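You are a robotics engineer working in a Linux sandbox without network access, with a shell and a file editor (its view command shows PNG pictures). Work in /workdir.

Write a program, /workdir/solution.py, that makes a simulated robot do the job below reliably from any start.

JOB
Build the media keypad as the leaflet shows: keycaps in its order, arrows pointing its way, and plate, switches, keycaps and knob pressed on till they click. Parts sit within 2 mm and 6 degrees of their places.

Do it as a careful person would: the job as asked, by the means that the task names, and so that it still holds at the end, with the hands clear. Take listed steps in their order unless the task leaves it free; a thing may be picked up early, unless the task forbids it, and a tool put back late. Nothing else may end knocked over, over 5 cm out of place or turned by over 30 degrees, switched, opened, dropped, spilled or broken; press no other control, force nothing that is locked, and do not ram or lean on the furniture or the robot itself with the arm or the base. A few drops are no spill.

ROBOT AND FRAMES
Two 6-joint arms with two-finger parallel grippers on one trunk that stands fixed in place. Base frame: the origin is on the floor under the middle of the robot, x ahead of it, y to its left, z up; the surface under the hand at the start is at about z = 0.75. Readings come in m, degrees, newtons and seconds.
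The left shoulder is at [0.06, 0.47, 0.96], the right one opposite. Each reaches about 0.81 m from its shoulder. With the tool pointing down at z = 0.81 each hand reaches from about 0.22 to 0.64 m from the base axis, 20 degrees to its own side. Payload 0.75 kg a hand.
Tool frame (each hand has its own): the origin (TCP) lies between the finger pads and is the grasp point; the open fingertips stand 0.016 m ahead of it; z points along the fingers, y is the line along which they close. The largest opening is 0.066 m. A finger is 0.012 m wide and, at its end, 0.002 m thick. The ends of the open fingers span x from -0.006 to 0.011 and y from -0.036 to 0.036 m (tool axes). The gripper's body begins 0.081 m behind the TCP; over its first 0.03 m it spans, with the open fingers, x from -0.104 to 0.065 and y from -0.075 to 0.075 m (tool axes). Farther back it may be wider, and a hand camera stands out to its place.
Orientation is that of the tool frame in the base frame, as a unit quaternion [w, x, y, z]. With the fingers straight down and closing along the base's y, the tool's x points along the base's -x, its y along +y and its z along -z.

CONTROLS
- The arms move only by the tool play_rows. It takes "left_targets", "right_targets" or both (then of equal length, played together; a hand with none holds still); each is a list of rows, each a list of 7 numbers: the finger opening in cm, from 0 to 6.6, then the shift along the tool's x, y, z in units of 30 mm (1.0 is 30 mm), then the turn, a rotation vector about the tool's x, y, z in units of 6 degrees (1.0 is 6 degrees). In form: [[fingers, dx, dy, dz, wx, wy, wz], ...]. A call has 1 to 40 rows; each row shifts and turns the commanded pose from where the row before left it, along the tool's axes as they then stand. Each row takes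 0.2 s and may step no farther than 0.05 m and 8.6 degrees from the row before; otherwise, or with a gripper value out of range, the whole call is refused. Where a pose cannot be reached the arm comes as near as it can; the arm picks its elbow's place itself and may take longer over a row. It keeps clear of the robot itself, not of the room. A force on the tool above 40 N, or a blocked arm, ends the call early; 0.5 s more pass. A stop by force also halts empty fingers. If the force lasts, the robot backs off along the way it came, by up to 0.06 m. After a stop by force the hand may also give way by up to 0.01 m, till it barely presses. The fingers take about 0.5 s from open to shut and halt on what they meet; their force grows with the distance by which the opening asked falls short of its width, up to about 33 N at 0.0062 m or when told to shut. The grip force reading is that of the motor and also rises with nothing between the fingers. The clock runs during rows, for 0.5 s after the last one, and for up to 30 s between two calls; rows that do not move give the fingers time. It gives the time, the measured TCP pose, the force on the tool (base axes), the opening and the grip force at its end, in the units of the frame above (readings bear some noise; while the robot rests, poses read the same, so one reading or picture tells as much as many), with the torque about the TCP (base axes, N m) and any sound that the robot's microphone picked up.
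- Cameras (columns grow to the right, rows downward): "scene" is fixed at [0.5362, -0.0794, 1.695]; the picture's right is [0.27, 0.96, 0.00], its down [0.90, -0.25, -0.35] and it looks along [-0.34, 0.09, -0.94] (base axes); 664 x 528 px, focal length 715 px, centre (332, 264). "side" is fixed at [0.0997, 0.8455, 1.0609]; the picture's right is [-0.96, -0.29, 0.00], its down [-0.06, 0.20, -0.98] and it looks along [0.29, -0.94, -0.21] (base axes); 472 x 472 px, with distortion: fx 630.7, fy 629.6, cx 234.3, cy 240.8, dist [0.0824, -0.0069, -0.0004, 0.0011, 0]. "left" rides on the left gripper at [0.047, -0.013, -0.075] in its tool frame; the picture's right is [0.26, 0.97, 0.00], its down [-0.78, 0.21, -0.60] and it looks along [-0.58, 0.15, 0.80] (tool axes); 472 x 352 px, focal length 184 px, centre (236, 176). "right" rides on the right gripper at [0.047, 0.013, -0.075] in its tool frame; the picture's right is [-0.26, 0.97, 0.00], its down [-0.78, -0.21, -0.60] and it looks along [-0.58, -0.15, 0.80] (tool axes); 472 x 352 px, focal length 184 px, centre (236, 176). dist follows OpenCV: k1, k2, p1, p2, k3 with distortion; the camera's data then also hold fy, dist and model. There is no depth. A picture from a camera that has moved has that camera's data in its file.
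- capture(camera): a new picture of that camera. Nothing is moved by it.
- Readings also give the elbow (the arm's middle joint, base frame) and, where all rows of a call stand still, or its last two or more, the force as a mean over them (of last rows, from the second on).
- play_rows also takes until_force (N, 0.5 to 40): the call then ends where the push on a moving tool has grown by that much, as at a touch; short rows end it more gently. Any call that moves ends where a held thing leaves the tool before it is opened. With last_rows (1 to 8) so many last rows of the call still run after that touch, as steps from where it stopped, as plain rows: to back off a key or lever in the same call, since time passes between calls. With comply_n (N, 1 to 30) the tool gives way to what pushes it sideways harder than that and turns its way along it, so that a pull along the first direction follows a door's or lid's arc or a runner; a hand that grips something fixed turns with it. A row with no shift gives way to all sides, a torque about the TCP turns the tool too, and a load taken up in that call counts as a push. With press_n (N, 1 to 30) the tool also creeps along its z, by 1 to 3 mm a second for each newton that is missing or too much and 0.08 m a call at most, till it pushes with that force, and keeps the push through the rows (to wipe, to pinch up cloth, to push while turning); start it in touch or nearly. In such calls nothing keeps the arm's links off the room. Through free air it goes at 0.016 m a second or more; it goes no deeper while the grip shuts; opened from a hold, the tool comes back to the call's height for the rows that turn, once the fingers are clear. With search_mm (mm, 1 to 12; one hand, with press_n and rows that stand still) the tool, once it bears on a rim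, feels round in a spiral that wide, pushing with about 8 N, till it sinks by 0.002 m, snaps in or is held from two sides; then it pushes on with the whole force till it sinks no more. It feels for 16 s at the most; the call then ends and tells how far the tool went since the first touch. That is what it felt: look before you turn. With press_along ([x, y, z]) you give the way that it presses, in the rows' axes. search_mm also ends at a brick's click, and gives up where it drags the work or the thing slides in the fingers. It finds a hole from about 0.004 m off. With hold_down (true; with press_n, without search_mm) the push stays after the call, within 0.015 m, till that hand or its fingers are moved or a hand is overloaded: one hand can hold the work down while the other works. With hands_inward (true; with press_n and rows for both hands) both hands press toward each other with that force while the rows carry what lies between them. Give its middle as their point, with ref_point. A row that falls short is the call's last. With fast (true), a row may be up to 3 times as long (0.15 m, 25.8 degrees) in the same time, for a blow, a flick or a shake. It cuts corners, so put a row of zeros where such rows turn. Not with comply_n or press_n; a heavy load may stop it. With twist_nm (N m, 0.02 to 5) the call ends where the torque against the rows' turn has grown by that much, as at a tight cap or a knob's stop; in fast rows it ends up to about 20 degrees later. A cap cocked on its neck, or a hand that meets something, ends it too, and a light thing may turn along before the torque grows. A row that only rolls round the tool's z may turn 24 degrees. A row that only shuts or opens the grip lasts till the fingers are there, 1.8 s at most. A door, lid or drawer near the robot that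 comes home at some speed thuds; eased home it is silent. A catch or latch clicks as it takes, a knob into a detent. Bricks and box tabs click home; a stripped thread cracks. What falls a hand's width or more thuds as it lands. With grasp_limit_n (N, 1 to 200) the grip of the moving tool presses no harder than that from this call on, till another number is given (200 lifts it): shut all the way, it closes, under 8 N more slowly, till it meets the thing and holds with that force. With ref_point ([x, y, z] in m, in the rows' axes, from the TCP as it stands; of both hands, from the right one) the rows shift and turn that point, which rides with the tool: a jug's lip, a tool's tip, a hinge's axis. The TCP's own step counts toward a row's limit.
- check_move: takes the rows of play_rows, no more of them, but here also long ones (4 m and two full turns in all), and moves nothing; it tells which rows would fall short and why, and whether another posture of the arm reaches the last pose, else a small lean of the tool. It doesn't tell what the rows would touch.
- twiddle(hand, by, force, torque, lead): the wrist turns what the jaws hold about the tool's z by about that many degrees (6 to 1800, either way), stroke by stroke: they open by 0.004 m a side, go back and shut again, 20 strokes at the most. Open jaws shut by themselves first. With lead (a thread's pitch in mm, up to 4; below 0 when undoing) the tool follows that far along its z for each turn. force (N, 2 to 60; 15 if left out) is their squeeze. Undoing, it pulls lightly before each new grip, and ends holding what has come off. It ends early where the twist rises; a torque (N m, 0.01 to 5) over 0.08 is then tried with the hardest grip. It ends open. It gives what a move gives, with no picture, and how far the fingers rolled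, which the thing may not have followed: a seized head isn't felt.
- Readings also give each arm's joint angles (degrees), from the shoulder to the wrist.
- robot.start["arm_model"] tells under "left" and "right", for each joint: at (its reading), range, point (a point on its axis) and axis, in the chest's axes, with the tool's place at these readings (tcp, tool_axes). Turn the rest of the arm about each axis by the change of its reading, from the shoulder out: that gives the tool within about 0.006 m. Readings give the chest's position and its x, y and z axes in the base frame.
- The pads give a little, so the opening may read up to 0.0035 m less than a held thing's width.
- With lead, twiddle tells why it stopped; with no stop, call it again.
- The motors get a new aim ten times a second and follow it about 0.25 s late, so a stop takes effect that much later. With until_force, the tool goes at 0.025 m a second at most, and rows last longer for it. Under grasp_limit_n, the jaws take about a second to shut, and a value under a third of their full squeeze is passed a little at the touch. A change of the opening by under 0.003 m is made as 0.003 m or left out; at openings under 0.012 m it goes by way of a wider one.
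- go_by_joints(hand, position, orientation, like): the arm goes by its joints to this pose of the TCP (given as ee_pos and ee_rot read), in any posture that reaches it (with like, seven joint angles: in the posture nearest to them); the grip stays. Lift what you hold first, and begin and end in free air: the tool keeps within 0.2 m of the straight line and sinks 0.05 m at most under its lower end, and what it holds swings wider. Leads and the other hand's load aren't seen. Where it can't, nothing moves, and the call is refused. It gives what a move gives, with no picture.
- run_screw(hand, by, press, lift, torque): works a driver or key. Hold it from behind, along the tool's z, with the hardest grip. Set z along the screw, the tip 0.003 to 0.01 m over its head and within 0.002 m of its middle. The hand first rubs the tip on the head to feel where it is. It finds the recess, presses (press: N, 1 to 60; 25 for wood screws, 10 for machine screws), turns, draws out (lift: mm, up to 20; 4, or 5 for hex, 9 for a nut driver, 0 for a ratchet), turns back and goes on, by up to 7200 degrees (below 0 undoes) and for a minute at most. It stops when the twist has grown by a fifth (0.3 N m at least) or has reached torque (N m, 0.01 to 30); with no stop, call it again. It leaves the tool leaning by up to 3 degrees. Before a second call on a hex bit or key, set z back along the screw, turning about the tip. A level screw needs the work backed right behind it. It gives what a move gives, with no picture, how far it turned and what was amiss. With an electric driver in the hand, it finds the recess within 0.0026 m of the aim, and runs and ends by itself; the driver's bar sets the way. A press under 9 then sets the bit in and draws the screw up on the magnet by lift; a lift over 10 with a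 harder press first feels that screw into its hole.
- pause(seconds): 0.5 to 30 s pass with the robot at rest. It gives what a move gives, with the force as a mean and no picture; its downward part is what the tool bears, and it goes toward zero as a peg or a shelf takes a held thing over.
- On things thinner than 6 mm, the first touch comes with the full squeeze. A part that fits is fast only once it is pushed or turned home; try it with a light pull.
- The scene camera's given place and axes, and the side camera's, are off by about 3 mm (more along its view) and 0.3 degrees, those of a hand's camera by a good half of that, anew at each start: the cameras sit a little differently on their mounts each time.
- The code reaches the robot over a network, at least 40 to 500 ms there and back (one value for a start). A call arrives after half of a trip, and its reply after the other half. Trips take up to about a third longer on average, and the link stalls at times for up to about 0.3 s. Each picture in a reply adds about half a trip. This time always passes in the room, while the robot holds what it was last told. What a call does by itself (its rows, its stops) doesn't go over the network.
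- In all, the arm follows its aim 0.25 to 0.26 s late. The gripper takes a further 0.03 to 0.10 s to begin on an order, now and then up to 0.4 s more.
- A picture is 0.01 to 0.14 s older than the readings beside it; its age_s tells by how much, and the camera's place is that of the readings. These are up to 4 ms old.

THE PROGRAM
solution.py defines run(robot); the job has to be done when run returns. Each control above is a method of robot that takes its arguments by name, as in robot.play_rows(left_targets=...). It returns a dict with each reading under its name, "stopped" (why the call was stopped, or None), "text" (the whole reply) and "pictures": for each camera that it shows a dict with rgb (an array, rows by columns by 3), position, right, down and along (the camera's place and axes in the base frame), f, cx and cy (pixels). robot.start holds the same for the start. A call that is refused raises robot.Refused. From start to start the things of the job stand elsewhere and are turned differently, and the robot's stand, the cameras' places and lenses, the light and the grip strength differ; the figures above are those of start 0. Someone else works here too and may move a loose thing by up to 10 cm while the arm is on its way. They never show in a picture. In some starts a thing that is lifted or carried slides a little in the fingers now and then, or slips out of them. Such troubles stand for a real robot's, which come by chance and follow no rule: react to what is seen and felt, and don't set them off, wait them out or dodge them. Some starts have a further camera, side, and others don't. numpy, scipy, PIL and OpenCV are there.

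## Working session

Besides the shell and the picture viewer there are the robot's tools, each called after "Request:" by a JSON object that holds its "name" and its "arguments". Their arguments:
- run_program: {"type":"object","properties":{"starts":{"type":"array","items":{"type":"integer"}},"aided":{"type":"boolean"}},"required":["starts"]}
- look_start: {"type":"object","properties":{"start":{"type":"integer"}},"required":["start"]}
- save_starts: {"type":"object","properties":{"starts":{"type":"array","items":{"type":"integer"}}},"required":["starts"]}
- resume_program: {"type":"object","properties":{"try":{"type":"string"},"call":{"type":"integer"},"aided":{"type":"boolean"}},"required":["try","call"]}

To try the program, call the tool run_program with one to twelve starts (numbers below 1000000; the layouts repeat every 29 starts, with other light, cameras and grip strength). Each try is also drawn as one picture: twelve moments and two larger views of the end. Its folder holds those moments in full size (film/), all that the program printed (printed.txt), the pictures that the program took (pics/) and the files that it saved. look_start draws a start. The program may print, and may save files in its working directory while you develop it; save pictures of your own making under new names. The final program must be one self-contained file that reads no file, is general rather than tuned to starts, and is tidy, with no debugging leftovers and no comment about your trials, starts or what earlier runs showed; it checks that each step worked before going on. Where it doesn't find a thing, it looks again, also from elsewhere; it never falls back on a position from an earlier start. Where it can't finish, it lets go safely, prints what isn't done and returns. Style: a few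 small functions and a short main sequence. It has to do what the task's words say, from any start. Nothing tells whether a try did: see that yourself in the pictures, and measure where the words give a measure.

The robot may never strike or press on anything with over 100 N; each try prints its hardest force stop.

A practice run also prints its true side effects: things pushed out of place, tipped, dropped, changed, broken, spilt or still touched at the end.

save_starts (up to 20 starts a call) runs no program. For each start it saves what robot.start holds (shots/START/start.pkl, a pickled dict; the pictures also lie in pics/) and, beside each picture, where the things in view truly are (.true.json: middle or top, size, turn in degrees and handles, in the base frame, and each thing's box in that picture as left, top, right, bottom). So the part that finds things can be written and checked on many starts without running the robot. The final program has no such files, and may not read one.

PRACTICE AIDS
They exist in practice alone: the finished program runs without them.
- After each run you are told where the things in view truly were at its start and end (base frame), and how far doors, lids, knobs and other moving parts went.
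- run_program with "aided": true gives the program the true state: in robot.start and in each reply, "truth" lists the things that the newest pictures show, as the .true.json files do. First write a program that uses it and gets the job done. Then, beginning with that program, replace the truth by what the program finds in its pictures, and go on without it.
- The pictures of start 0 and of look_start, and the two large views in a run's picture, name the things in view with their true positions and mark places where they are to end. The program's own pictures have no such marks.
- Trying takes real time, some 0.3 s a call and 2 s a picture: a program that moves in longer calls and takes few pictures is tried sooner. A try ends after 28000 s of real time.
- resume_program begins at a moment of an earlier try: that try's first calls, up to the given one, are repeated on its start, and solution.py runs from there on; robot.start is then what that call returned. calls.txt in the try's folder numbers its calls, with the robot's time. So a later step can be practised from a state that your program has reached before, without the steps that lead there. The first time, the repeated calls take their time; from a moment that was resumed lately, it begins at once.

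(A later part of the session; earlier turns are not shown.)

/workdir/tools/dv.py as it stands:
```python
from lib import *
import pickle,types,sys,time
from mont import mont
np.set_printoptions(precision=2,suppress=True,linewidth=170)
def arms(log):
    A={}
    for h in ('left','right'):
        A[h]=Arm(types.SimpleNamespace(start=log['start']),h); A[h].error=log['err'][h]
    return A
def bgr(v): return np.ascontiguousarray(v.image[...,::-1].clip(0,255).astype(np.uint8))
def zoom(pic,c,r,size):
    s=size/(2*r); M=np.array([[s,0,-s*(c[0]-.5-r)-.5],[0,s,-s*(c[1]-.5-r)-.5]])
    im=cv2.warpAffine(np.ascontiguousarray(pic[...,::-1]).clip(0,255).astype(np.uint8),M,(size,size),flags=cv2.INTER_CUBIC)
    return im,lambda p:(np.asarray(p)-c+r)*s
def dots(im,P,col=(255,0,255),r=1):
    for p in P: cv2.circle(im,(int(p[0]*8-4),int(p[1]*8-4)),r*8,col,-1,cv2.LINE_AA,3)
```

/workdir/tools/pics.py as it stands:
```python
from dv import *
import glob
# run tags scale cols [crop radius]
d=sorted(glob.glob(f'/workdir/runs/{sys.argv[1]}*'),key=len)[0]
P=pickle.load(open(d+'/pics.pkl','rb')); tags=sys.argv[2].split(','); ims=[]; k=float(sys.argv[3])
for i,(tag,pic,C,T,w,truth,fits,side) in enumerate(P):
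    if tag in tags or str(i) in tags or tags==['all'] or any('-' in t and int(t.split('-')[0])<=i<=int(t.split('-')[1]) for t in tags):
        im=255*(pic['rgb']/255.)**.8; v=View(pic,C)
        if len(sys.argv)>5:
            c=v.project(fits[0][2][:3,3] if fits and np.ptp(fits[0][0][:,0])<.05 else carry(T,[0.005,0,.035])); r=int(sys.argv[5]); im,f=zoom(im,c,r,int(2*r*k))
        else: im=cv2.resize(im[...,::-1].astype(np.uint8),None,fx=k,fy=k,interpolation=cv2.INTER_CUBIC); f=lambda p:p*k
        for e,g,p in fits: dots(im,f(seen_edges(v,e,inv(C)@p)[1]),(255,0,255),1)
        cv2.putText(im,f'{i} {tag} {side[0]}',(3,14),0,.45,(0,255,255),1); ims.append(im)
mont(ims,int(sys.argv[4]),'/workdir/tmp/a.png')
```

Request:
{"name": "run_program", "arguments": {"starts": [58,59,66,69,227,62,20,23,24,25,27,28], "aided": true}}

```text
start 58: the program ran to its end; ended at 2860 s after 1645 calls; force stops 0; side effects: none; picture: runs/051_start58/film.png
truly, at the start (base frame, m): keypad case middle [0.351, 0.094, 0.774], turned 3.0 degrees; keypad circuit board middle [0.385, 0.255, 0.779], turned -90.0 degrees; switch plate middle [0.295, 0.255, 0.771], turned -90.0 degrees; key switch middle [0.256, -0.157, 0.768], turned -98.0 degrees; key switch middle [0.247, 0.016, 0.768], turned 154.0 degrees; key switch middle [0.226, 0.127, 0.757], turned 175.0 degrees; key switch middle [0.223, -0.247, 0.757], turned 48.0 degrees; key switch middle [0.462, -0.039, 0.757], turned 90.0 degrees; keycap middle [0.415, -0.104, 0.765], turned 30.0 degrees; keycap middle [0.416, -0.053, 0.765], turned -170.0 degrees; keycap middle [0.349, -0.014, 0.765], turned 167.0 degrees; keycap middle [0.436, 0.017, 0.765], turned 20.0 degrees; keycap middle [0.229, -0.044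, 0.762], turned -109.0 degrees; knurled knob middle [0.309, -0.234, 0.769], turned -143.0 degrees; project board middle [0.34, 0.06, 0.759], turned -90.0 degrees; leaflet middle [0.568, 0.06, 0.883], turned -90.0 degrees
truly, at the end (base frame, m): keypad case middle [0.357, 0.089, 0.774], turned 3.0 degrees; keypad circuit board middle [0.357, 0.089, 0.79], turned -177.0 degrees; switch plate middle [0.357, 0.089, 0.784], turned -177.0 degrees; key switch middle [0.373, 0.09, 0.789], turned -87.0 degrees; key switch middle [0.411, 0.092, 0.789], turned -87.0 degrees; key switch middle [0.354, 0.089, 0.789], turned -177.0 degrees; key switch middle [0.384, 0.367, 0.757], turned -39.0 degrees; key switch middle [0.392, 0.091, 0.789], turned -177.0 degrees; keycap middle [0.415, -0.104, 0.765], turned 30.0 degrees; keycap middle [0.416, -0.053, 0.765], turned -170.0 degrees; keycap middle [0.349, -0.014, 0.765], turned 167.0 degrees; keycap middle [0.436, 0.017, 0.765], turned 20.0 degrees; keycap middle [0.213, -0.036, 0.754], turned -105.0 degrees; knurled knob middle [0.309, -0.234, 0.769], turned -143.0 degrees; ruler middle [0.25, 0.538, 0.751], turned -91.0 degrees; steel parts dish middle [0.388, 0.449, 0.771], turned 1.0 degrees
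#67 dropped circuit board
#157 dropped plate
#326 dropped switch
#700 no switch is to be seen
#852 no switch is to be seen
#974 no switch is to be seen
#1100 no switch is to be seen
#1255 no switch is to be seen
#1381 no switch is to be seen
#1507 no switch is to be seen
#1637 no switch is to be seen
Stopped, as no switch is to be seen. Not done: switch 5, the blue keycap, the green keycap, the yellow keycap, the white keycap, the red keycap, the knob
end #1645

start 59: the program ran to its end; ended at 1868 s after 1148 calls; force stops 6, the hardest at 43 N; side effects: none; picture: runs/051_start59/film.png
truly, at the start (base frame, m): keypad case middle [0.3, 0.072, 0.774], turned -148.0 degrees; keypad circuit board middle [0.386, 0.24, 0.779], turned -89.0 degrees; switch plate middle [0.296, 0.238, 0.771], turned -89.0 degrees; key switch middle [0.407, 0.004, 0.768], turned 7.0 degrees; key switch middle [0.221, -0.102, 0.757], turned -63.0 degrees; key switch middle [0.213, -0.15, 0.757], turned 74.0 degrees; key switch middle [0.338, -0.176, 0.768], turned -44.0 degrees; key switch middle [0.219, -0.195, 0.757], turned 7.0 degrees; keycap middle [0.372, -0.232, 0.765], turned -52.0 degrees; keycap middle [0.28, -0.238, 0.765], turned 123.0 degrees; keycap middle [0.363, -0.08, 0.765], turned 19.0 degrees; keycap middle [0.386, -0.176, 0.765], turned 87.0 degrees; keycap middle [0.43, -0.065, 0.765], turned -160.0 degrees; knurled knob middle [0.36, -0.023, 0.769], turned 42.0 degrees; project board middle [0.345, 0.044, 0.759], turned -89.0 degrees; leaflet middle [0.568, 0.06, 0.883], turned -90.0 degrees
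truly, at the end (base frame, m): keypad case middle [0.314, 0.049, 0.774], turned -147.0 degrees; keypad circuit board middle [0.314, 0.049, 0.79], turned 33.0 degrees; switch plate middle [0.314, 0.049, 0.784], turned 33.0 degrees; key switch middle [0.317, 0.051, 0.789], turned -57.0 degrees; key switch middle [0.269, 0.02, 0.789], turned -58.0 degrees; key switch middle [0.301, 0.041, 0.789], turned 123.0 degrees; key switch middle [0.285, 0.03, 0.789], turned -147.0 degrees; keycap middle [0.372, -0.233, 0.765], turned -52.0 degrees; keycap middle [0.28, -0.239, 0.765], turned 123.0 degrees; keycap middle [0.363, -0.081, 0.765], turned 19.0 degrees; keycap middle [0.386, -0.176, 0.765], turned 87.0 degrees; keycap middle [0.431, -0.065, 0.765], turned -160.0 degrees; knurled knob middle [0.361, -0.024, 0.769], turned 42.0 degrees; project board middle [0.345, 0.044, 0.759], turned -89.0 degrees; leaflet middle [0.568, 0.06, 0.883], turned -90.0 degrees; precision screwdriver middle [0.573, -0.222, 0.756], turned -6.0 degrees
#66 dropped circuit board
#171 dropped plate
#202 the plate is not in the left hand as it should be
#248 the circuit board is no longer where it was
#504 the switch is not in the left hand as it should be
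#958 no switch is to be seen
#982 the left arm was stopped: stopped in row 3 (left hand): the force on the tool passed its limit at 40 N (the readings are from after the stop); the commanded pose is now the measured one
#984 the left arm was stopped: stopped in row 2 (left hand): the force on the tool passed its limit at 40 N (the readings are from after the stop); the commanded pose is now the measured one
#1023 the left arm was stopped: stopped in row 3 (left hand): the force on the tool passed its limit at 40 N (the readings are from after the stop); the commanded pose is now the measured one
#1025 the left arm was stopped: stopped in row 3 (left hand): the force on the tool passed its limit at 40 N (the readings are from after the stop); the commanded pose is now the measured one
#1065 the left arm was stopped: stopped in row 3 (left hand): the force on the tool passed its limit at 40 N (the readings are from after the stop); the commanded pose is now the measured one
#1123 the left arm was stopped: stopped in row 6 (left hand): the force on the tool passed its limit at 43 N (the readings are from after the stop); the commanded pose is now the measured one
#1148 the left arm was stopped: stopped in row 3 (left hand): the held thing left the tool; the commanded pose is now the measured one
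Stopped, as the left arm was stopped: stopped in row 3 (left hand): the held thing left the tool; the commanded pose is now the measured one. Not done: switch 5, the blue keycap, the green keycap, the yellow keycap, the white keycap, the red keycap, the knob
GAVE UP enough
end #1148

start 66: the program ran to its end; ended at 3187 s after 1646 calls; force stops 0; side effects: none; picture: runs/051_start66/film.png
truly, at the start (base frame, m): keypad case middle [0.306, 0.196, 0.774], turned -162.0 degrees; keypad circuit board middle [0.375, 0.35, 0.779], turned -90.0 degrees; switch plate middle [0.285, 0.351, 0.771], turned -90.0 degrees; key switch middle [0.406, 0.105, 0.768], turned -66.0 degrees; key switch middle [0.237, 0.072, 0.768], turned 155.0 degrees; key switch middle [0.323, 0.123, 0.768], turned -108.0 degrees; key switch middle [0.36, -0.121, 0.768], turned -45.0 degrees; key switch middle [0.43, -0.055, 0.768], turned -45.0 degrees; keycap middle [0.359, 0.053, 0.765], turned 158.0 degrees; keycap middle [0.228, -0.092, 0.765], turned -178.0 degrees; keycap middle [0.37, -0.006, 0.765], turned 89.0 degrees; keycap middle [0.411, 0.042, 0.765], turned 180.0 degrees; keycap middle [0.272, 0.126, 0.765], turned 83.0 degrees; knurled knob middle [0.265, -0.136, 0.769], turned 34.0 degrees; project board middle [0.329, 0.156, 0.759], turned -90.0 degrees; leaflet middle [0.568, 0.16, 0.883], turned -90.0 degrees
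truly, at the end (base frame, m): keypad case middle [0.307, 0.199, 0.774], turned -162.0 degrees; keypad circuit board middle [0.308, 0.2, 0.79], turned 18.0 degrees; switch plate middle [0.307, 0.199, 0.784], turned 19.0 degrees; key switch middle [0.499, 0.471, 0.757], turned -81.0 degrees; key switch middle [0.31, 0.2, 0.789], turned 19.0 degrees; key switch middle [0.274, 0.188, 0.789], turned -162.0 degrees; key switch middle [0.256, 0.182, 0.789], turned -71.0 degrees; key switch middle [0.292, 0.194, 0.789], turned -71.0 degrees; keycap middle [0.359, 0.053, 0.765], turned 158.0 degrees; keycap middle [0.228, -0.092, 0.765], turned -178.0 degrees; keycap middle [0.37, -0.006, 0.765], turned 89.0 degrees; keycap middle [0.411, 0.042, 0.765], turned 180.0 degrees; keycap middle [0.243, 0.118, 0.765], turned 93.0 degrees; knurled knob middle [0.265, -0.136, 0.769], turned 34.0 degrees; steel parts dish middle [0.386, 0.551, 0.771], turned 2.0 degrees; ruler middle [0.252, 0.654, 0.751], turned -90.0 degrees
#110 dropped plate
#336 dropped switch
#614 no switch is to be seen
#635 the left arm was stopped: stopped in row 3 (left hand): the held thing left the tool; the commanded pose is now the measured one
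#817 no switch is to be seen
#1003 no switch is to be seen
#1151 no switch is to be seen
#1314 no switch is to be seen
#1474 no switch is to be seen
#1638 no switch is to be seen
Stopped, as no switch is to be seen. Not done: switch 5, the blue keycap, the green keycap, the yellow keycap, the white keycap, the red keycap, the knob
end #1646

start 69: the program ran to its end; ended at 498 s after 279 calls; force stops 0; side effects: none; picture: runs/051_start69/film.png
truly, at the start (base frame, m): keypad case middle [0.395, 0.11, 0.774], turned -90.0 degrees; keypad circuit board middle [0.385, 0.305, 0.779], turned -90.0 degrees; switch plate middle [0.295, 0.305, 0.771], turned -90.0 degrees; key switch middle [0.381, 0.001, 0.768], turned 171.0 degrees; key switch middle [0.345, -0.117, 0.768], turned -145.0 degrees; key switch middle [0.376, -0.158, 0.768], turned 86.0 degrees; key switch middle [0.237, -0.083, 0.768], turned 12.0 degrees; key switch middle [0.28, -0.198, 0.758], turned 12.0 degrees; keycap middle [0.307, 0.051, 0.765], turned -9.0 degrees; keycap middle [0.443, 0.02, 0.765], turned 129.0 degrees; keycap middle [0.461, 0.087, 0.754], turned -179.0 degrees; keycap middle [0.243, 0.072, 0.765], turned -136.0 degrees; keycap middle [0.328, -0.174, 0.765], turned 126.0 degrees; knurled knob middle [0.433, -0.101, 0.769], turned -124.0 degrees; project board middle [0.34, 0.11, 0.759], turned -90.0 degrees; leaflet middle [0.568, 0.11, 0.883], turned -90.0 degrees
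truly, at the end (base frame, m): keypad case middle [0.395, 0.11, 0.774], turned -90.0 degrees; keypad circuit board middle [0.395, 0.11, 0.79], turned 90.0 degrees; switch plate middle [0.296, 0.305, 0.771], turned 90.0 degrees; key switch middle [0.381, 0.001, 0.768], turned 171.0 degrees; key switch middle [0.345, -0.117, 0.768], turned -145.0 degrees; key switch middle [0.376, -0.158, 0.768], turned 86.0 degrees; key switch middle [0.237, -0.083, 0.768], turned 12.0 degrees; key switch middle [0.28, -0.198, 0.758], turned 12.0 degrees; keycap middle [0.307, 0.051, 0.765], turned -9.0 degrees; keycap middle [0.443, 0.02, 0.765], turned 129.0 degrees; keycap middle [0.461, 0.087, 0.754], turned -179.0 degrees; keycap middle [0.243, 0.072, 0.765], turned -136.0 degrees; keycap middle [0.328, -0.174, 0.765], turned 126.0 degrees; knurled knob middle [0.433, -0.101, 0.769], turned -124.0 degrees; steel parts dish middle [0.371, 0.501, 0.771], turned -1.0 degrees; ruler middle [0.248, 0.588, 0.751], turned -91.0 degrees
#101 dropped plate
#145 the circuit board is no longer where it was
#166 the circuit board is no longer where it was
#187 the circuit board is no longer where it was
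#208 the circuit board is no longer where it was
#229 the circuit board is no longer where it was
#250 the circuit board is no longer where it was
#271 the circuit board is no longer where it was
Stopped, as the circuit board is no longer where it was. Not done: the plate, switch 1, switch 2, switch 3, switch 4, switch 5, the blue keycap, the green keycap, the yellow keycap, the white keycap, the red keycap, the knob
end #279

start 227: the program ran to its end; ended at 1081 s after 719 calls; force stops 8, the hardest at 42 N; side effects: none; picture: runs/051_start227/film.png
truly, at the start (base frame, m): keypad case middle [0.439, 0.12, 0.774], turned 12.0 degrees; keypad circuit board middle [0.491, 0.255, 0.779], turned -92.0 degrees; switch plate middle [0.402, 0.258, 0.771], turned -92.0 degrees; key switch middle [0.321, 0.103, 0.758], turned 161.0 degrees; key switch middle [0.421, 0.022, 0.768], turned -138.0 degrees; key switch middle [0.452, -0.153, 0.768], turned 88.0 degrees; key switch middle [0.408, -0.026, 0.768], turned -38.0 degrees; key switch middle [0.349, -0.06, 0.768], turned 107.0 degrees; keycap middle [0.381, 0.038, 0.765], turned -180.0 degrees; keycap middle [0.373, -0.218, 0.765], turned 102.0 degrees; keycap middle [0.404, -0.263, 0.754], turned 55.0 degrees; keycap middle [0.487, -0.134, 0.765], turned 112.0 degrees; keycap middle [0.344, -0.122, 0.765], turned -132.0 degrees; knurled knob middle [0.315, -0.198, 0.76], turned 85.0 degrees; project board middle [0.439, 0.061, 0.759], turned -92.0 degrees; leaflet middle [0.668, 0.06, 0.883], turned -90.0 degrees
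truly, at the end (base frame, m): keypad case middle [0.446, 0.115, 0.774], turned 12.0 degrees; keypad circuit board middle [0.446, 0.115, 0.79], turned 12.0 degrees; switch plate middle [0.446, 0.115, 0.784], turned 12.0 degrees; key switch middle [0.369, 0.156, 0.768], turned -119.0 degrees; key switch middle [0.421, 0.022, 0.768], turned -139.0 degrees; key switch middle [0.452, -0.153, 0.768], turned 88.0 degrees; key switch middle [0.408, -0.026, 0.768], turned -38.0 degrees; key switch middle [0.349, -0.06, 0.768], turned 107.0 degrees; keycap middle [0.381, 0.039, 0.765], turned 180.0 degrees; keycap middle [0.373, -0.218, 0.765], turned 102.0 degrees; keycap middle [0.404, -0.263, 0.754], turned 55.0 degrees; keycap middle [0.487, -0.134, 0.765], turned 112.0 degrees; keycap middle [0.344, -0.122, 0.765], turned -132.0 degrees; knurled knob middle [0.315, -0.198, 0.76], turned 85.0 degrees; ruler middle [0.347, 0.538, 0.751], turned -89.0 degrees; steel parts dish middle [0.48, 0.46, 0.771], turned 0.0 degrees
#101 dropped plate
#136 the plate is not in the left hand as it should be
#200 the left arm was stopped: stopped in row 17 (left hand): the held thing left the tool; the commanded pose is now the measured one
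#335 the left arm was stopped: stopped in row 1 (left hand): the force on the tool passed its limit at 40 N (the readings are from after the stop); the commanded pose is now the measured one
#358 the left arm was stopped: stopped in row 3 (left hand): the force on the tool passed its limit at 40 N (the readings are from after the stop); the commanded pose is now the measured one
#421 the left arm was stopped: stopped in row 4 (left hand): the force on the tool passed its limit at 40 N (the readings are from after the stop); the commanded pose is now the measured one
#503 the left arm was stopped: stopped in row 8 (left hand): the force on the tool passed its limit at 42 N (the readings are from after the stop); the commanded pose is now the measured one
#530 the left arm was stopped: stopped in row 4 (left hand): the force on the tool passed its limit at 40 N (the readings are from after the stop); the commanded pose is now the measured one
#612 the left arm was stopped: stopped in row 3 (left hand): the force on the tool passed its limit at 40 N (the readings are from after the stop); the commanded pose is now the measured one
#613 the left arm was stopped: stopped in row 3 (left hand): the force on the tool passed its limit at 40 N (the readings are from after the stop); the commanded pose is now the measured one
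#675 the left arm was stopped: stopped in row 3 (left hand): the force on the tool passed its limit at 40 N (the readings are from after the stop); the commanded pose is now the measured one
Stopped, as the left arm was stopped: stopped in row 3 (left hand): the force on the tool passed its limit at 40 N (the readings are from after the stop); the commanded pose is now the measured one. Not done: switch 1, switch 2, switch 3, switch 4, switch 5, the blue keycap, the green keycap, the yellow keycap, the white keycap, the red keycap, the knob
end #719

start 62: the program ran to its end; ended at 2053 s after 1314 calls; force stops 0; side effects: none; picture: runs/051_start62/film.png
truly, at the start (base frame, m): keypad case middle [0.408, 0.062, 0.774], turned 32.0 degrees; keypad circuit board middle [0.425, 0.269, 0.779], turned -88.0 degrees; switch plate middle [0.335, 0.265, 0.771], turned -88.0 degrees; key switch middle [0.289, -0.067, 0.768], turned 174.0 degrees; key switch middle [0.312, -0.191, 0.768], turned 168.0 degrees; key switch middle [0.481, -0.1, 0.768], turned 12.0 degrees; key switch middle [0.49, -0.211, 0.768], turned -9.0 degrees; key switch middle [0.498, -0.143, 0.768], turned -90.0 degrees; keycap middle [0.435, -0.038, 0.765], turned 72.0 degrees; keycap middle [0.376, -0.053, 0.765], turned -61.0 degrees; keycap middle [0.417, -0.102, 0.765], turned 46.0 degrees; keycap middle [0.443, -0.247, 0.754], turned 8.0 degrees; keycap middle [0.492, -0.061, 0.765], turned 30.0 degrees; knurled knob middle [0.37, -0.243, 0.76], turned 1.0 degrees; project board middle [0.387, 0.072, 0.759], turned -88.0 degrees; leaflet middle [0.618, 0.06, 0.883], turned -90.0 degrees
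truly, at the end (base frame, m): keypad case middle [0.406, 0.064, 0.774], turned 34.0 degrees; keypad circuit board middle [0.406, 0.065, 0.79], turned -146.0 degrees; switch plate middle [0.406, 0.064, 0.784], turned -146.0 degrees; key switch middle [0.45, 0.094, 0.789], turned 124.0 degrees; key switch middle [0.387, 0.052, 0.789], turned -57.0 degrees; key switch middle [0.403, 0.063, 0.789], turned -56.0 degrees; key switch middle [0.419, 0.073, 0.789], turned 124.0 degrees; key switch middle [0.435, 0.084, 0.789], turned 34.0 degrees; keycap middle [0.45, 0.094, 0.797], turned -147.0 degrees; keycap middle [0.435, 0.084, 0.797], turned -147.0 degrees; keycap middle [0.419, 0.073, 0.797], turned -147.0 degrees; keycap middle [0.403, 0.063, 0.797], turned 33.0 degrees; keycap middle [0.387, 0.052, 0.797], turned 123.0 degrees; knurled knob middle [0.362, 0.036, 0.796], turned 55.0 degrees; ruler middle [0.311, 0.572, 0.751], turned -93.0 degrees; steel parts dish middle [0.43, 0.46, 0.771], turned 0.0 degrees
#99 dropped plate
#143 the plate is not in the left hand as it should be
#550 dropped switch
#1054 dropped red keycap
end #1314

start 20: the program ran to its end; ended at 1384 s after 966 calls; force stops 0; side effects: none; picture: runs/051_start20/film.png
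truly, at the start (base frame, m): keypad case middle [0.435, 0.246, 0.774], turned 173.0 degrees; keypad circuit board middle [0.485, 0.405, 0.779], turned -90.0 degrees; switch plate middle [0.395, 0.405, 0.771], turned -90.0 degrees; key switch middle [0.343, 0.05, 0.768], turned 146.0 degrees; key switch middle [0.317, 0.24, 0.757], turned -144.0 degrees; key switch middle [0.556, -0.113, 0.758], turned -9.0 degrees; key switch middle [0.443, 0.184, 0.768], turned 135.0 degrees; key switch middle [0.542, 0.018, 0.768], turned 161.0 degrees; keycap middle [0.327, 0.015, 0.761], turned -112.0 degrees; keycap middle [0.345, 0.146, 0.765], turned 174.0 degrees; keycap middle [0.414, -0.081, 0.765], turned -25.0 degrees; keycap middle [0.312, -0.044, 0.754], turned 69.0 degrees; keycap middle [0.33, 0.106, 0.762], turned 47.0 degrees; knurled knob middle [0.484, -0.071, 0.769], turned -107.0 degrees; project board middle [0.44, 0.21, 0.759], turned -90.0 degrees; precision screwdriver middle [0.673, -0.072, 0.756], turned -6.0 degrees
truly, at the end (base frame, m): keypad case middle [0.43, 0.248, 0.774], turned 175.0 degrees; keypad circuit board middle [0.43, 0.248, 0.79], turned -5.0 degrees; switch plate middle [0.43, 0.248, 0.784], turned -5.0 degrees; key switch middle [0.452, 0.246, 0.789], turned -96.0 degrees; key switch middle [0.377, 0.253, 0.789], turned 86.0 degrees; key switch middle [0.396, 0.252, 0.789], turned 85.0 degrees; key switch middle [0.433, 0.248, 0.789], turned -95.0 degrees; key switch middle [0.414, 0.25, 0.789], turned -95.0 degrees; keycap middle [0.377, 0.253, 0.797], turned -3.0 degrees; keycap middle [0.396, 0.252, 0.797], turned -5.0 degrees; keycap middle [0.414, 0.25, 0.797], turned -6.0 degrees; keycap middle [0.433, 0.248, 0.797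], turned -6.0 degrees; keycap middle [0.452, 0.246, 0.797], turned 175.0 degrees; knurled knob middle [0.482, 0.243, 0.796], turned 155.0 degrees; steel parts dish middle [0.476, 0.605, 0.771], turned -1.0 degrees; ruler middle [0.363, 0.752, 0.751], turned -89.0 degrees
#402 the switch is not in the left hand as it should be
#440 dropped switch
#761 dropped red keycap
end #966

start 23: the program ran to its end; ended at 2614 s after 1638 calls; force stops 0; side effects: none; picture: runs/051_start23/film.png
truly, at the start (base frame, m): keypad case middle [0.35, 0.091, 0.774], turned 28.0 degrees; keypad circuit board middle [0.384, 0.261, 0.779], turned -90.0 degrees; switch plate middle [0.294, 0.261, 0.771], turned -90.0 degrees; key switch middle [0.243, -0.132, 0.768], turned -160.0 degrees; key switch middle [0.435, -0.094, 0.768], turned -8.0 degrees; key switch middle [0.278, -0.256, 0.757], turned -36.0 degrees; key switch middle [0.314, -0.012, 0.768], turned 42.0 degrees; key switch middle [0.24, -0.019, 0.768], turned 85.0 degrees; keycap middle [0.423, -0.148, 0.765], turned -9.0 degrees; keycap middle [0.249, -0.054, 0.765], turned 16.0 degrees; keycap middle [0.429, -0.272, 0.754], turned 93.0 degrees; keycap middle [0.387, -0.023, 0.765], turned -107.0 degrees; keycap middle [0.237, -0.192, 0.765], turned -58.0 degrees; knurled knob middle [0.358, -0.213, 0.769], turned 105.0 degrees; project board middle [0.339, 0.066, 0.759], turned -90.0 degrees; precision screwdriver middle [0.573, -0.222, 0.756], turned -6.0 degrees
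truly, at the end (base frame, m): keypad case middle [0.349, 0.089, 0.774], turned 27.0 degrees; keypad circuit board middle [0.349, 0.089, 0.79], turned -153.0 degrees; switch plate middle [0.349, 0.089, 0.784], turned -152.0 degrees; key switch middle [0.363, 0.096, 0.789], turned -152.0 degrees; key switch middle [0.346, 0.087, 0.789], turned 118.0 degrees; key switch middle [0.329, 0.078, 0.789], turned -62.0 degrees; key switch middle [0.396, 0.113, 0.789], turned -153.0 degrees; key switch middle [0.38, 0.105, 0.789], turned -152.0 degrees; keycap middle [0.396, 0.113, 0.797], turned -154.0 degrees; keycap middle [0.38, 0.105, 0.797], turned -153.0 degrees; keycap middle [0.363, 0.096, 0.797], turned -153.0 degrees; keycap middle [0.346, 0.087, 0.797], turned 28.0 degrees; keycap middle [0.329, 0.078, 0.797], turned 27.0 degrees; knurled knob middle [0.302, 0.065, 0.796], turned 141.0 degrees; ruler middle [0.254, 0.556, 0.751], turned -87.0 degrees; steel parts dish middle [0.378, 0.456, 0.771], turned -5.0 degrees
#304 the switch would not go in
#608 dropped switch
#1112 dropped red keycap
#1182 no hand can get at the red keycap
#1310 no red keycap is to be seen
end #1638

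start 24: the program ran to its end; ended at 272 s after 216 calls; force stops 0; side effects: none; picture: runs/051_start24/film.png
truly, at the start (base frame, m): keypad case middle [0.439, 0.12, 0.774], turned 12.0 degrees; keypad circuit board middle [0.491, 0.255, 0.779], turned -92.0 degrees; switch plate middle [0.402, 0.258, 0.771], turned -92.0 degrees; key switch middle [0.321, 0.103, 0.758], turned 161.0 degrees; key switch middle [0.421, 0.022, 0.768], turned -138.0 degrees; key switch middle [0.452, -0.153, 0.768], turned 88.0 degrees; key switch middle [0.408, -0.026, 0.768], turned -38.0 degrees; key switch middle [0.349, -0.06, 0.768], turned 107.0 degrees; keycap middle [0.381, 0.038, 0.765], turned -180.0 degrees; keycap middle [0.373, -0.218, 0.765], turned 102.0 degrees; keycap middle [0.404, -0.263, 0.754], turned 55.0 degrees; keycap middle [0.487, -0.134, 0.765], turned 112.0 degrees; keycap middle [0.344, -0.122, 0.765], turned -132.0 degrees; knurled knob middle [0.315, -0.198, 0.76], turned 85.0 degrees; project board middle [0.439, 0.061, 0.759], turned -92.0 degrees; leaflet middle [0.668, 0.06, 0.883], turned -90.0 degrees
truly, at the end (base frame, m): keypad case middle [0.439, 0.12, 0.774], turned 12.0 degrees; keypad circuit board middle [0.491, 0.255, 0.779], turned -92.0 degrees; switch plate middle [0.402, 0.258, 0.771], turned -92.0 degrees; key switch middle [0.321, 0.103, 0.758], turned 161.0 degrees; key switch middle [0.421, 0.022, 0.768], turned -138.0 degrees; key switch middle [0.452, -0.153, 0.768], turned 88.0 degrees; key switch middle [0.408, -0.026, 0.768], turned -38.0 degrees; key switch middle [0.349, -0.06, 0.768], turned 107.0 degrees; keycap middle [0.381, 0.038, 0.765], turned -180.0 degrees; keycap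 middle [0.373, -0.218, 0.765], turned 102.0 degrees; keycap middle [0.404, -0.263, 0.754], turned 55.0 degrees; keycap middle [0.487, -0.134, 0.765], turned 112.0 degrees; keycap middle [0.344, -0.122, 0.765], turned -132.0 degrees; knurled knob middle [0.315, -0.198, 0.76], turned 85.0 degrees; project board middle [0.439, 0.061, 0.759], turned -92.0 degrees; ruler middle [0.347, 0.538, 0.751], turned -89.0 degrees
#27 the right arm refused a move: 6.61 is not a number from 0 to 6.6
#54 the right arm refused a move: 6.61 is not a number from 0 to 6.6
#81 the right arm refused a move: 6.61 is not a number from 0 to 6.6
#108 the right arm refused a move: 6.61 is not a number from 0 to 6.6
#135 the right arm refused a move: 6.61 is not a number from 0 to 6.6
#162 the right arm refused a move: 6.61 is not a number from 0 to 6.6
#189 the right arm refused a move: 6.61 is not a number from 0 to 6.6
#216 the right arm refused a move: 6.61 is not a number from 0 to 6.6
Stopped, as the right arm refused a move: 6.61 is not a number from 0 to 6.6. Not done: finding the parts, the circuit board, the plate, switch 1, switch 2, switch 3, switch 4, switch 5, the blue keycap, the green keycap, the yellow keycap, the white keycap, the red keycap, the knob
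end #216

start 25: the program ran to its end; ended at 1841 s after 1262 calls; force stops 6, the hardest at 45 N; side effects: none; picture: runs/051_start25/film.png
truly, at the start (base frame, m): keypad case middle [0.343, 0.12, 0.774], turned 1.0 degrees; keypad circuit board middle [0.374, 0.252, 0.779], turned -90.0 degrees; switch plate middle [0.284, 0.253, 0.771], turned -90.0 degrees; key switch middle [0.373, -0.215, 0.768], turned 79.0 degrees; key switch middle [0.385, -0.1, 0.768], turned -179.0 degrees; key switch middle [0.305, 0.036, 0.768], turned -61.0 degrees; key switch middle [0.343, -0.052, 0.768], turned -153.0 degrees; key switch middle [0.276, -0.213, 0.768], turned 6.0 degrees; keycap middle [0.253, 0.036, 0.765], turned -142.0 degrees; keycap middle [0.43, -0.259, 0.754], turned -172.0 degrees; keycap middle [0.412, -0.182, 0.765], turned -8.0 degrees; keycap middle [0.415, -0.05, 0.765], turned -129.0 degrees; keycap middle [0.325, -0.263, 0.754], turned -114.0 degrees; knurled knob middle [0.428, -0.102, 0.769], turned -146.0 degrees; project board middle [0.327, 0.057, 0.759], turned -90.0 degrees; leaflet middle [0.568, 0.06, 0.883], turned -90.0 degrees
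truly, at the end (base frame, m): keypad case middle [0.345, 0.118, 0.774], turned 3.0 degrees; keypad circuit board middle [0.345, 0.118, 0.79], turned -178.0 degrees; switch plate middle [0.345, 0.118, 0.784], turned -177.0 degrees; key switch middle [0.342, 0.117, 0.789], turned -88.0 degrees; key switch middle [0.361, 0.118, 0.789], turned -177.0 degrees; key switch middle [0.399, 0.12, 0.789], turned 3.0 degrees; key switch middle [0.38, 0.119, 0.789], turned 2.0 degrees; key switch middle [0.323, 0.116, 0.789], turned -87.0 degrees; keycap middle [0.399, 0.12, 0.797], turned -178.0 degrees; keycap middle [0.38, 0.119, 0.797], turned -177.0 degrees; keycap middle [0.361, 0.118, 0.797], turned -177.0 degrees; keycap middle [0.342, 0.117, 0.797], turned -87.0 degrees; keycap middle [0.323, 0.116, 0.797], turned 2.0 degrees; knurled knob middle [0.293, 0.115, 0.796], turned -1.0 degrees; ruler middle [0.257, 0.556, 0.751], turned -90.0 degrees; steel parts dish middle [0.375, 0.455, 0.771], turned -1.0 degrees
#157 dropped switch
#183 the left arm was stopped: stopped in row 8 (left hand): the force on the tool passed its limit at 40 N (the readings are from after the stop); the commanded pose is now the measured one
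#185 the left arm was stopped: stopped in row 2 (left hand): the force on the tool passed its limit at 40 N (the readings are from after the stop); the commanded pose is now the measured one
#224 the left arm was stopped: stopped in row 8 (left hand): the force on the tool passed its limit at 40 N (the readings are from after the stop); the commanded pose is now the measured one
#1033 dropped knob
#1061 the left arm was stopped: stopped in row 8 (left hand): the force on the tool passed its limit at 40 N (the readings are from after the stop); the commanded pose is now the measured one
#1063 the left arm was stopped: stopped in row 4 (left hand): the force on the tool passed its limit at 40 N (the readings are from after the stop); the commanded pose is now the measured one
#1098 the left arm was stopped: stopped in row 6 (left hand): the force on the tool passed its limit at 45 N (the readings are from after the stop); the commanded pose is now the measured one
end #1262

start 27: the program ran to its end; ended at 324 s after 216 calls; force stops 0; side effects: none; picture: runs/051_start27/film.png
truly, at the start (base frame, m): keypad case middle [0.334, 0.139, 0.774], turned -24.0 degrees; keypad circuit board middle [0.376, 0.314, 0.779], turned -91.0 degrees; switch plate middle [0.286, 0.315, 0.771], turned -91.0 degrees; key switch middle [0.242, -0.086, 0.768], turned 143.0 degrees; key switch middle [0.334, -0.118, 0.768], turned 89.0 degrees; key switch middle [0.429, -0.133, 0.768], turned 72.0 degrees; key switch middle [0.396, -0.054, 0.768], turned 82.0 degrees; key switch middle [0.397, -0.211, 0.757], turned -166.0 degrees; keycap middle [0.246, -0.194, 0.754], turned 122.0 degrees; keycap middle [0.298, -0.141, 0.765], turned 39.0 degrees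; keycap middle [0.354, 0.055, 0.765], turned 150.0 degrees; keycap middle [0.312, -0.001, 0.765], turned 66.0 degrees; keycap middle [0.237, -0.004, 0.765], turned -11.0 degrees; knurled knob middle [0.411, 0.032, 0.769], turned 47.0 degrees; project board middle [0.329, 0.12, 0.759], turned -91.0 degrees; leaflet middle [0.564, 0.106, 0.883], turned -91.0 degrees
truly, at the end (base frame, m): keypad case middle [0.334, 0.139, 0.774], turned -24.0 degrees; keypad circuit board middle [0.376, 0.314, 0.779], turned -91.0 degrees; switch plate middle [0.286, 0.315, 0.771], turned -91.0 degrees; key switch middle [0.242, -0.086, 0.768], turned 143.0 degrees; key switch middle [0.334, -0.118, 0.768], turned 89.0 degrees; key switch middle [0.429, -0.133, 0.768], turned 72.0 degrees; key switch middle [0.396, -0.054, 0.768], turned 82.0 degrees; key switch middle [0.397, -0.211, 0.757], turned -166.0 degrees; keycap middle [0.246, -0.194, 0.754], turned 122.0 degrees; keycap middle [0.298, -0.141, 0.765], turned 39.0 degrees; keycap middle [0.354, 0.055, 0.765], turned 150.0 degrees; keycap middle [0.312, -0.001, 0.765], turned 66.0 degrees; keycap middle [0.237, -0.004, 0.765], turned -11.0 degrees; knurled knob middle [0.411, 0.032, 0.769], turned 47.0 degrees; project board middle [0.329, 0.12, 0.759], turned -91.0 degrees; steel parts dish middle [0.377, 0.508, 0.771], turned -2.0 degrees
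#27 the right arm refused a move: 6.61 is not a number from 0 to 6.6
#54 the right arm refused a move: 6.61 is not a number from 0 to 6.6
#81 the right arm refused a move: 6.61 is not a number from 0 to 6.6
#108 the right arm refused a move: 6.61 is not a number from 0 to 6.6
#135 the right arm refused a move: 6.61 is not a number from 0 to 6.6
#162 the right arm refused a move: 6.61 is not a number from 0 to 6.6
#189 the right arm refused a move: 6.61 is not a number from 0 to 6.6
#216 the right arm refused a move: 6.61 is not a number from 0 to 6.6
Stopped, as the right arm refused a move: 6.61 is not a number from 0 to 6.6. Not done: finding the parts, the circuit board, the plate, switch 1, switch 2, switch 3, switch 4, switch 5, the blue keycap, the green keycap, the yellow keycap, the white keycap, the red keycap, the knob
end #216

start 28: the program ran to its end; ended at 2888 s after 1928 calls; force stops 0; side effects: none; picture: runs/051_start28/film.png
truly, at the start (base frame, m): keypad case middle [0.445, 0.21, 0.774], turned -90.0 degrees; keypad circuit board middle [0.435, 0.405, 0.779], turned -90.0 degrees; switch plate middle [0.345, 0.405, 0.771], turned -90.0 degrees; key switch middle [0.3, 0.111, 0.768], turned 109.0 degrees; key switch middle [0.266, -0.018, 0.757], turned 148.0 degrees; key switch middle [0.455, 0.001, 0.768], turned -61.0 degrees; key switch middle [0.392, 0.159, 0.768], turned -14.0 degrees; key switch middle [0.292, 0.035, 0.768], turned 9.0 degrees; keycap middle [0.483, -0.055, 0.765], turned -93.0 degrees; keycap middle [0.51, 0.016, 0.754], turned -13.0 degrees; keycap middle [0.37, 0.118, 0.765], turned 114.0 degrees; keycap middle [0.494, 0.079, 0.765], turned -133.0 degrees; keycap middle [0.339,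 0.156, 0.765], turned 82.0 degrees; knurled knob middle [0.396, -0.068, 0.769], turned -27.0 degrees; project board middle [0.39, 0.21, 0.759], turned -90.0 degrees; leaflet middle [0.618, 0.21, 0.883], turned -90.0 degrees
truly, at the end (base frame, m): keypad case middle [0.455, 0.206, 0.774], turned -90.0 degrees; keypad circuit board middle [0.455, 0.206, 0.79], turned 90.0 degrees; switch plate middle [0.455, 0.206, 0.784], turned 90.0 degrees; key switch middle [0.455, 0.209, 0.789], turned -179.0 degrees; key switch middle [0.455, 0.171, 0.789], turned -91.0 degrees; key switch middle [0.571, 0.538, 0.758], turned 83.0 degrees; key switch middle [0.455, 0.19, 0.789], turned 89.0 degrees; key switch middle [0.455, 0.152, 0.789], turned -91.0 degrees; keycap middle [0.483, -0.055, 0.765], turned -93.0 degrees; keycap middle [0.51, 0.016, 0.754], turned -13.0 degrees; keycap middle [0.37, 0.118, 0.765], turned 114.0 degrees; keycap middle [0.494, 0.079, 0.765], turned -133.0 degrees; keycap middle [0.339, 0.156, 0.765], turned 82.0 degrees; knurled knob middle [0.396, -0.068, 0.769], turned -27.0 degrees; ruler middle [0.3, 0.69, 0.751], turned -87.0 degrees; steel parts dish middle [0.43, 0.61, 0.771], turned 0.0 degrees
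#173 dropped switch
#517 no switch is to be seen
#695 no switch is to be seen
#916 no switch is to be seen
#1090 no switch is to be seen
#1315 no switch is to be seen
#1512 no switch is to be seen
#1687 no switch is to be seen
#1920 no switch is to be seen
Stopped, as no switch is to be seen. Not done: switch 5, the blue keycap, the green keycap, the yellow keycap, the white keycap, the red keycap, the knob
end #1928
```

```bash
cd /workdir; cat tmp/big.txt | tr ' ' '\n' | grep -c . ; grep -o "[0-9]* BAD [a-z ]*\[[^]]*\] [-0-9.]*\|[0-9]* off [a-z ]*" tmp/big.txt; head -8 runs/051_start24/out.txt | cut -c1-220; echo; sed -n '/#14[0-9]/,/#16[0-9]/p' runs/051_start69/out.txt | head -30 | cut -c1-200; grep -n "measure_big pic" runs/051_start69/out.txt | tail -22 | cut -c1-100
```

```text
58
2 BAD circuit [ 14.  -4. -10.] -0.4
 BAD case [ 14.  -4. -13.] 179.3
 > get_ready #0 t0 
  > calibrate #6 t14 right 
  !! refused play_rows 6.61 is not a number from 0 to 6.6
  TROUBLE the right arm refused a move: 6.61 is not a number from 0 to 6.6
 > get_ready #27 t34 
  > calibrate #33 t47 right 
  !! refused play_rows 6.61 is not a number from 0 to 6.6
  TROUBLE the right arm refused a move: 6.61 is not a number from 0 to 6.6

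  > measure_big #142 t228  circuit board
   measure_big pic14 q0.29 [-0.6 0.3 1.0 -0.1 -0.0 0.3]
   measure_big pic14 q0.24 [0.0 -0.2 0.9 0.2 -0.1 0.3]
   TROUBLE the circuit board is no longer where it was
 > recover #145 t231 
  > free_hands #145 t231 
  > find_big #147 t234  circuit board
   > survey #147 t234 
   < survey 
  > survey #158 t260 
  < survey 
 > fit_plate #162 t268 
37:   measure_big pic6 q0.63 [0.3 -0.1 -0.2 0.0 -0.2 -0.0]
38:   measure_big pic6 q0.44 [-0.4 0.1 1.4 -0.2 -1.0 -0.1]
42:     measure_big pic7 q0.63 [0.0 -0.0 -0.2 0.0 -0.0 -0.0]
43:     measure_big pic7 q0.43 [-0.7 -0.0 0.5 -0.1 -1.0 -0.1]
45:     measure_big pic8 q0.74 [-1.6 0.1 0.5 -0.1 -0.1 0.1]
46:     measure_big pic8 q0.46 [0.3 -0.1 0.1 0.0 -0.2 0.1]
65:     measure_big pic12 q0.76 [-0.2 -1.1 0.9 -0.1 0.1 -0.3]
66:     measure_big pic12 q0.63 [-5.9 1.1 1.0 0.1 -0.1 -0.2]
79:   measure_big pic14 q0.29 [-0.6 0.3 1.0 -0.1 -0.0 0.3]
80:   measure_big pic14 q0.24 [0.0 -0.2 0.9 0.2 -0.1 0.3]
92:   measure_big pic18 q0.25 [-0.7 -0.9 -1.3 0.1 0.2 -0.4]
93:   measure_big pic18 q0.22 [-0.4 0.7 -0.7 -0.1 -0.1 -0.3]
105:   measure_big pic22 q0.28 [-0.3 -1.0 -1.4 0.2 0.3 -0.5]
106:   measure_big pic22 q0.21 [-0.7 0.8 -1.1 -0.2 -0.2 -0.5]
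118:   measure_big pic26 q0.27 [-0.1 -1.0 -1.5 0.1 0.1 -0.4]
119:   measure_big pic26 q0.23 [-1.0 0.7 -0.8 -0.2 -0.1 -0.3]
131:   measure_big pic30 q0.26 [-0.0 -0.9 -1.6 0.2 0.3 -0.3]
132:   measure_big pic30 q0.22 [-1.3 0.7 -1.1 -0.2 -0.4 -0.1]
144:   measure_big pic34 q0.28 [-0.6 -1.4 -2.0 0.3 0.3 0.2]
145:   measure_big pic34 q0.22 [-0.4 1.2 -1.6 -0.2 -0.4 0.2]
157:   measure_big pic38 q0.28 [0.2 -0.6 -0.9 0.2 0.1 0.0]
158:   measure_big pic38 q0.24 [-0.6 0.8 -1.4 -0.2 -0.1 0.0]
```

```bash
cd /workdir; grep -n "> \|!!\|TROUBLE" runs/051_start227/out.txt | sed -n '/#2[0-9][0-9]/,/#42[0-9]/p' | cut -c1-150 | head -60; echo; grep -n "> \|!!\|TROUBLE" runs/051_start25/out.txt | sed -n '/#15[0-9]/,/#23[0-9]/p' | cut -c1-190 | head -30
```

```text
107: > recover #200 t337 
108:  > free_hands #200 t337 
109:  > find_big #203 t341  plate
110:   > survey #203 t341 
112:  > survey #214 t362 
114: > fit_plate #218 t369 
115:  > back_on_stands #218 t369  plate
116:   > take_big #218 t369  plate
117:    > measure_big #218 t369  plate
124:   > lay_down #232 t388  plate
126:    > lower #236 t393 left 6
131:  > measure_big #242 t402  circuit board
134:  > put_on_pins #245 t404  plate circuit board 3.500
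135:   > take_big #245 t404  plate circuit board
136:    > measure_big #245 t404  circuit board
139:    > measure_big #248 t411  plate
146:   > lay_down #258 t428  plate 3.500
148:    > lower #262 t438 left 3.500
153:   > measure_big #271 t452  plate
156:  > press_on #274 t454 left 28
161:   !! 282 ['heard: snap'] None [-3.0, 3.4, 19.6]
164: > fit_small #284 t468  switch -54.100
165:  > inspect #284 t468  Thing(None [ 489. -129.  767.])
168:  > inspect #294 t486  Thing(None [320. 115. 756.])
171:  > choose_grasp #304 t503  Thing(switch [324. 107. 758.] T72) 0
173:  > pick_up #304 t503  left Thing(switch [324. 107. 758.] T72)
179:  > set_down #314 t519  left
183:  > inspect #322 t532  Thing(switch [367. 165. 769.])
186:  > choose_grasp #328 t537  Thing(switch [368. 166. 768.] T0) 3
188:  > pick_up #328 t537  left Thing(switch [368. 166. 768.] T0)
192:   !! 335 [] stopped in row 1 (left hand): the force on the tool passed its limit at 40 N (the readings are from after the stop); the commanded po
193:   TROUBLE the left arm was stopped: stopped in row 1 (left hand): the force on the tool passed its limit at 40 N (the readings are from after the
194: > recover #335 t549 
195:  > free_hands #335 t549 
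196:  > survey #337 t552 
198: > fit_small #344 t560  switch -54.100
199:  > put_right #344 t560  switch
200:   > tip_off #344 t560 
201:    > take_big #344 t560  keypad
202:     > measure_big #344 t560  keypad
209:    !! 358 [] stopped in row 3 (left hand): the force on the tool passed its limit at 40 N (the readings are from after the stop); the commanded p
210:    TROUBLE the left arm was stopped: stopped in row 3 (left hand): the force on the tool passed its limit at 40 N (the readings are from after th
211: > recover #358 t581 
212:  > free_hands #358 t581 
213:   > lay_down #359 t583  keypad
215:    > lower #363 t586 left 6
221:    > lower #372 t598 left 6
227:    > lower #377 t604 left 6
233:    > lower #386 t617 left 6
238:  > survey #396 t632 
240: > fit_small #403 t642  switch -54.100
241:  > put_right #403 t642  switch
242:   > tip_off #403 t642 
243:    > take_big #403 t642  keypad
244:     > measure_big #403 t642  keypad
251:    !! 421 [] stopped in row 4 (left hand): the force on the tool passed its limit at 40 N (the readings are from after the stop); the commanded p
252:    TROUBLE the left arm was stopped: stopped in row 4 (left hand): the force on the tool passed its limit at 40 N (the readings are from after th
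253: > recover #421 t669 

80:  > insert #153 t198 
82:   TROUBLE dropped switch
83: > recover #157 t205 
84:  > free_hands #157 t205 
85:  > survey #160 t209 
87: > fit_small #167 t216  switch -54.100
88:  > put_right #167 t216  switch
89:   > tip_off #167 t216 
90:    > take_big #167 t216  keypad
91:     > measure_big #167 t216  keypad
98:    !! 183 [] stopped in row 8 (left hand): the force on the tool passed its limit at 40 N (the readings are from after the stop); the commanded pose is now the measured one [-10.2, 16.7,
99:    TROUBLE the left arm was stopped: stopped in row 8 (left hand): the force on the tool passed its limit at 40 N (the readings are from after the stop); the commanded pose is now the me
100: > recover #183 t241 
101:  > free_hands #183 t241 
102:   > lay_down #184 t242  keypad
103:    !! 185 [] stopped in row 2 (left hand): the force on the tool passed its limit at 40 N (the readings are from after the stop); the commanded pose is now the measured one [-3.1, 4.2, 
104:    TROUBLE the left arm was stopped: stopped in row 2 (left hand): the force on the tool passed its limit at 40 N (the readings are from after the stop); the commanded pose is now the m
105: > recover #185 t243 
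106:  > free_hands #185 t243 
107:   > lay_down #186 t244  keypad
109:    > lower #190 t247 left 6
114:  > survey #200 t261 
116: > fit_small #207 t271  switch -54.100
117:  > put_right #207 t271  switch
118:   > tip_off #207 t271 
119:    > take_big #207 t271  keypad
120:     > measure_big #207 t271  keypad
127:    !! 224 [] stopped in row 8 (left hand): the force on the tool passed its limit at 40 N (the readings are from after the stop); the commanded pose is now the measured one [-12.3, 20.3
128:    TROUBLE the left arm was stopped: stopped in row 8 (left hand): the force on the tool passed its limit at 40 N (the readings are from after the stop); the commanded pose is now the m
129: > recover #224 t297 
```

```bash
cd /workdir; sed -n '183,193p' runs/051_start227/out.txt | cut -c1-260; grep -h "passed its limit" runs/051_start{25,227,59}/out.txt | grep '!!' | sed 's/(left hand).*measured one//' | cut -c1-80; sed -n 90,98p runs/051_start25/out.txt | cut -c1-120; sed -n '176,186p' runs/051_start25/calls.txt | cut -c1-200; cd tools; python3 pics.py 051_start69 6,13,14,17,18 1 3
```

```text
  > inspect #322 t532  Thing(switch [367. 165. 769.])
   pic40 switch 0.95 T0 | switch 0.95 T0 | switch 0.77 T0 | switch 0.77 T0 | switch 0.77 T0
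  < Thing(switch [368. 166. 768.] T0) True
  > choose_grasp #328 t537  Thing(switch [368. 166. 768.] T0) 3
  < choose_grasp left [-0.0 -3.5 23.8 127.3 127.3 -0.0] 0.324
  > pick_up #328 t537  left Thing(switch [368. 166. 768.] T0)
   reach_for pic41 q0.63 [-0.1 -0.4 0.0 0.1 -0.1 -0.2]
   settle 1 [-0.7 0.3 -0.6 -0.3 -0.1 0.0]
   slide [-0.5 -0.0 -0.4 0.0 -0.1 0.1] F [-2.7  0.8  2.7]
   !! 335 [] stopped in row 1 (left hand): the force on the tool passed its limit at 40 N (the readings are from after the stop); the commanded pose is now the measured one [2.2, -1.6, 7.9]
   TROUBLE the left arm was stopped: stopped in row 1 (left hand): the force on the tool passed its limit at 40 N (the readings are from after the stop); the commanded pose is now the measured one
    !! 183 [] stopped in row 8  [-10.2, 16.7, -3.3]
    !! 185 [] stopped in row 2  [-3.1, 4.2, -3.4]
    !! 224 [] stopped in row 8  [-12.3, 20.3, -2.3]
    !! 1061 [] stopped in row 8  [-13.1, 20.3, -1.3]
    !! 1063 [] stopped in row 4  [-10.6, 17.1, -5.4]
     !! 1098 [] stopped in row 6  [-5.4, 5.3, 1.6]
   !! 335 [] stopped in row 1  [2.2, -1.6, 7.9]
    !! 358 [] stopped in row 3  [-13.6, 18.4, -6.3]
    !! 421 [] stopped in row 4  [-12.9, 16.9, -5.2]
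     !! 503 [] stopped in row 8  [-0.2, 1.3, 3.7]
    !! 530 [] stopped in row 4  [-13.5, 17.0, -5.4]
    !! 612 [] stopped in row 3  [-13.7, 18.1, -6.0]
   !! 613 [] stopped in row 3  [1.2, -2.1, -4.0]
    !! 675 [] stopped in row 3  [-11.9, 14.1, -4.5]
    !! 982 [] stopped in row 3  [-10.8, 20.7, -0.1]
    !! 984 [] stopped in row 2  [-10.8, 20.9, -4.9]
    !! 1023 [] stopped in row 3  [-10.0, 22.3, 0.7]
    !! 1025 [] stopped in row 3  [-10.0, 19.4, -4.5]
    !! 1065 [] stopped in row 3  [-11.4, 21.0, 0.6]
     !! 1123 [] stopped in row 6  [-0.5, 0.4, 3.4]
    > take_big #167 t216  keypad
     > measure_big #167 t216  keypad
      measure_big pic17 q0.76 [0.1 -0.2 -0.1 0.0 0.1 0.1]
      measure_big pic17 q0.59 [-6.4 0.2 0.1 -0.1 0.4 0.0]
     settle 3 [0.1 1.0 -0.1 0.0 0.2 0.2]
     slide [0.7 0.4 0.1 -0.1 0.1 -0.0] F [ 1.3 -2.6  2.6]
     width 0.0458
    < take_big [336.0 120.9 761.4 0.1 0.0 -179.8]
    !! 183 [] stopped in row 8 (left hand): the force on the tool passed its limit at 40 N (the readings are from after 
176 230.4 s play_rows
177 232.0 s play_rows
178 233.4 s play_rows
179 234.9 s play_rows
180 236.1 s play_rows
181 237.8 s play_rows
182 238.6 s go_by_joints
183 240.8 s play_rows
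184 242.0 s play_rows
185 242.9 s play_rows
186 244.1 s play_rows
```

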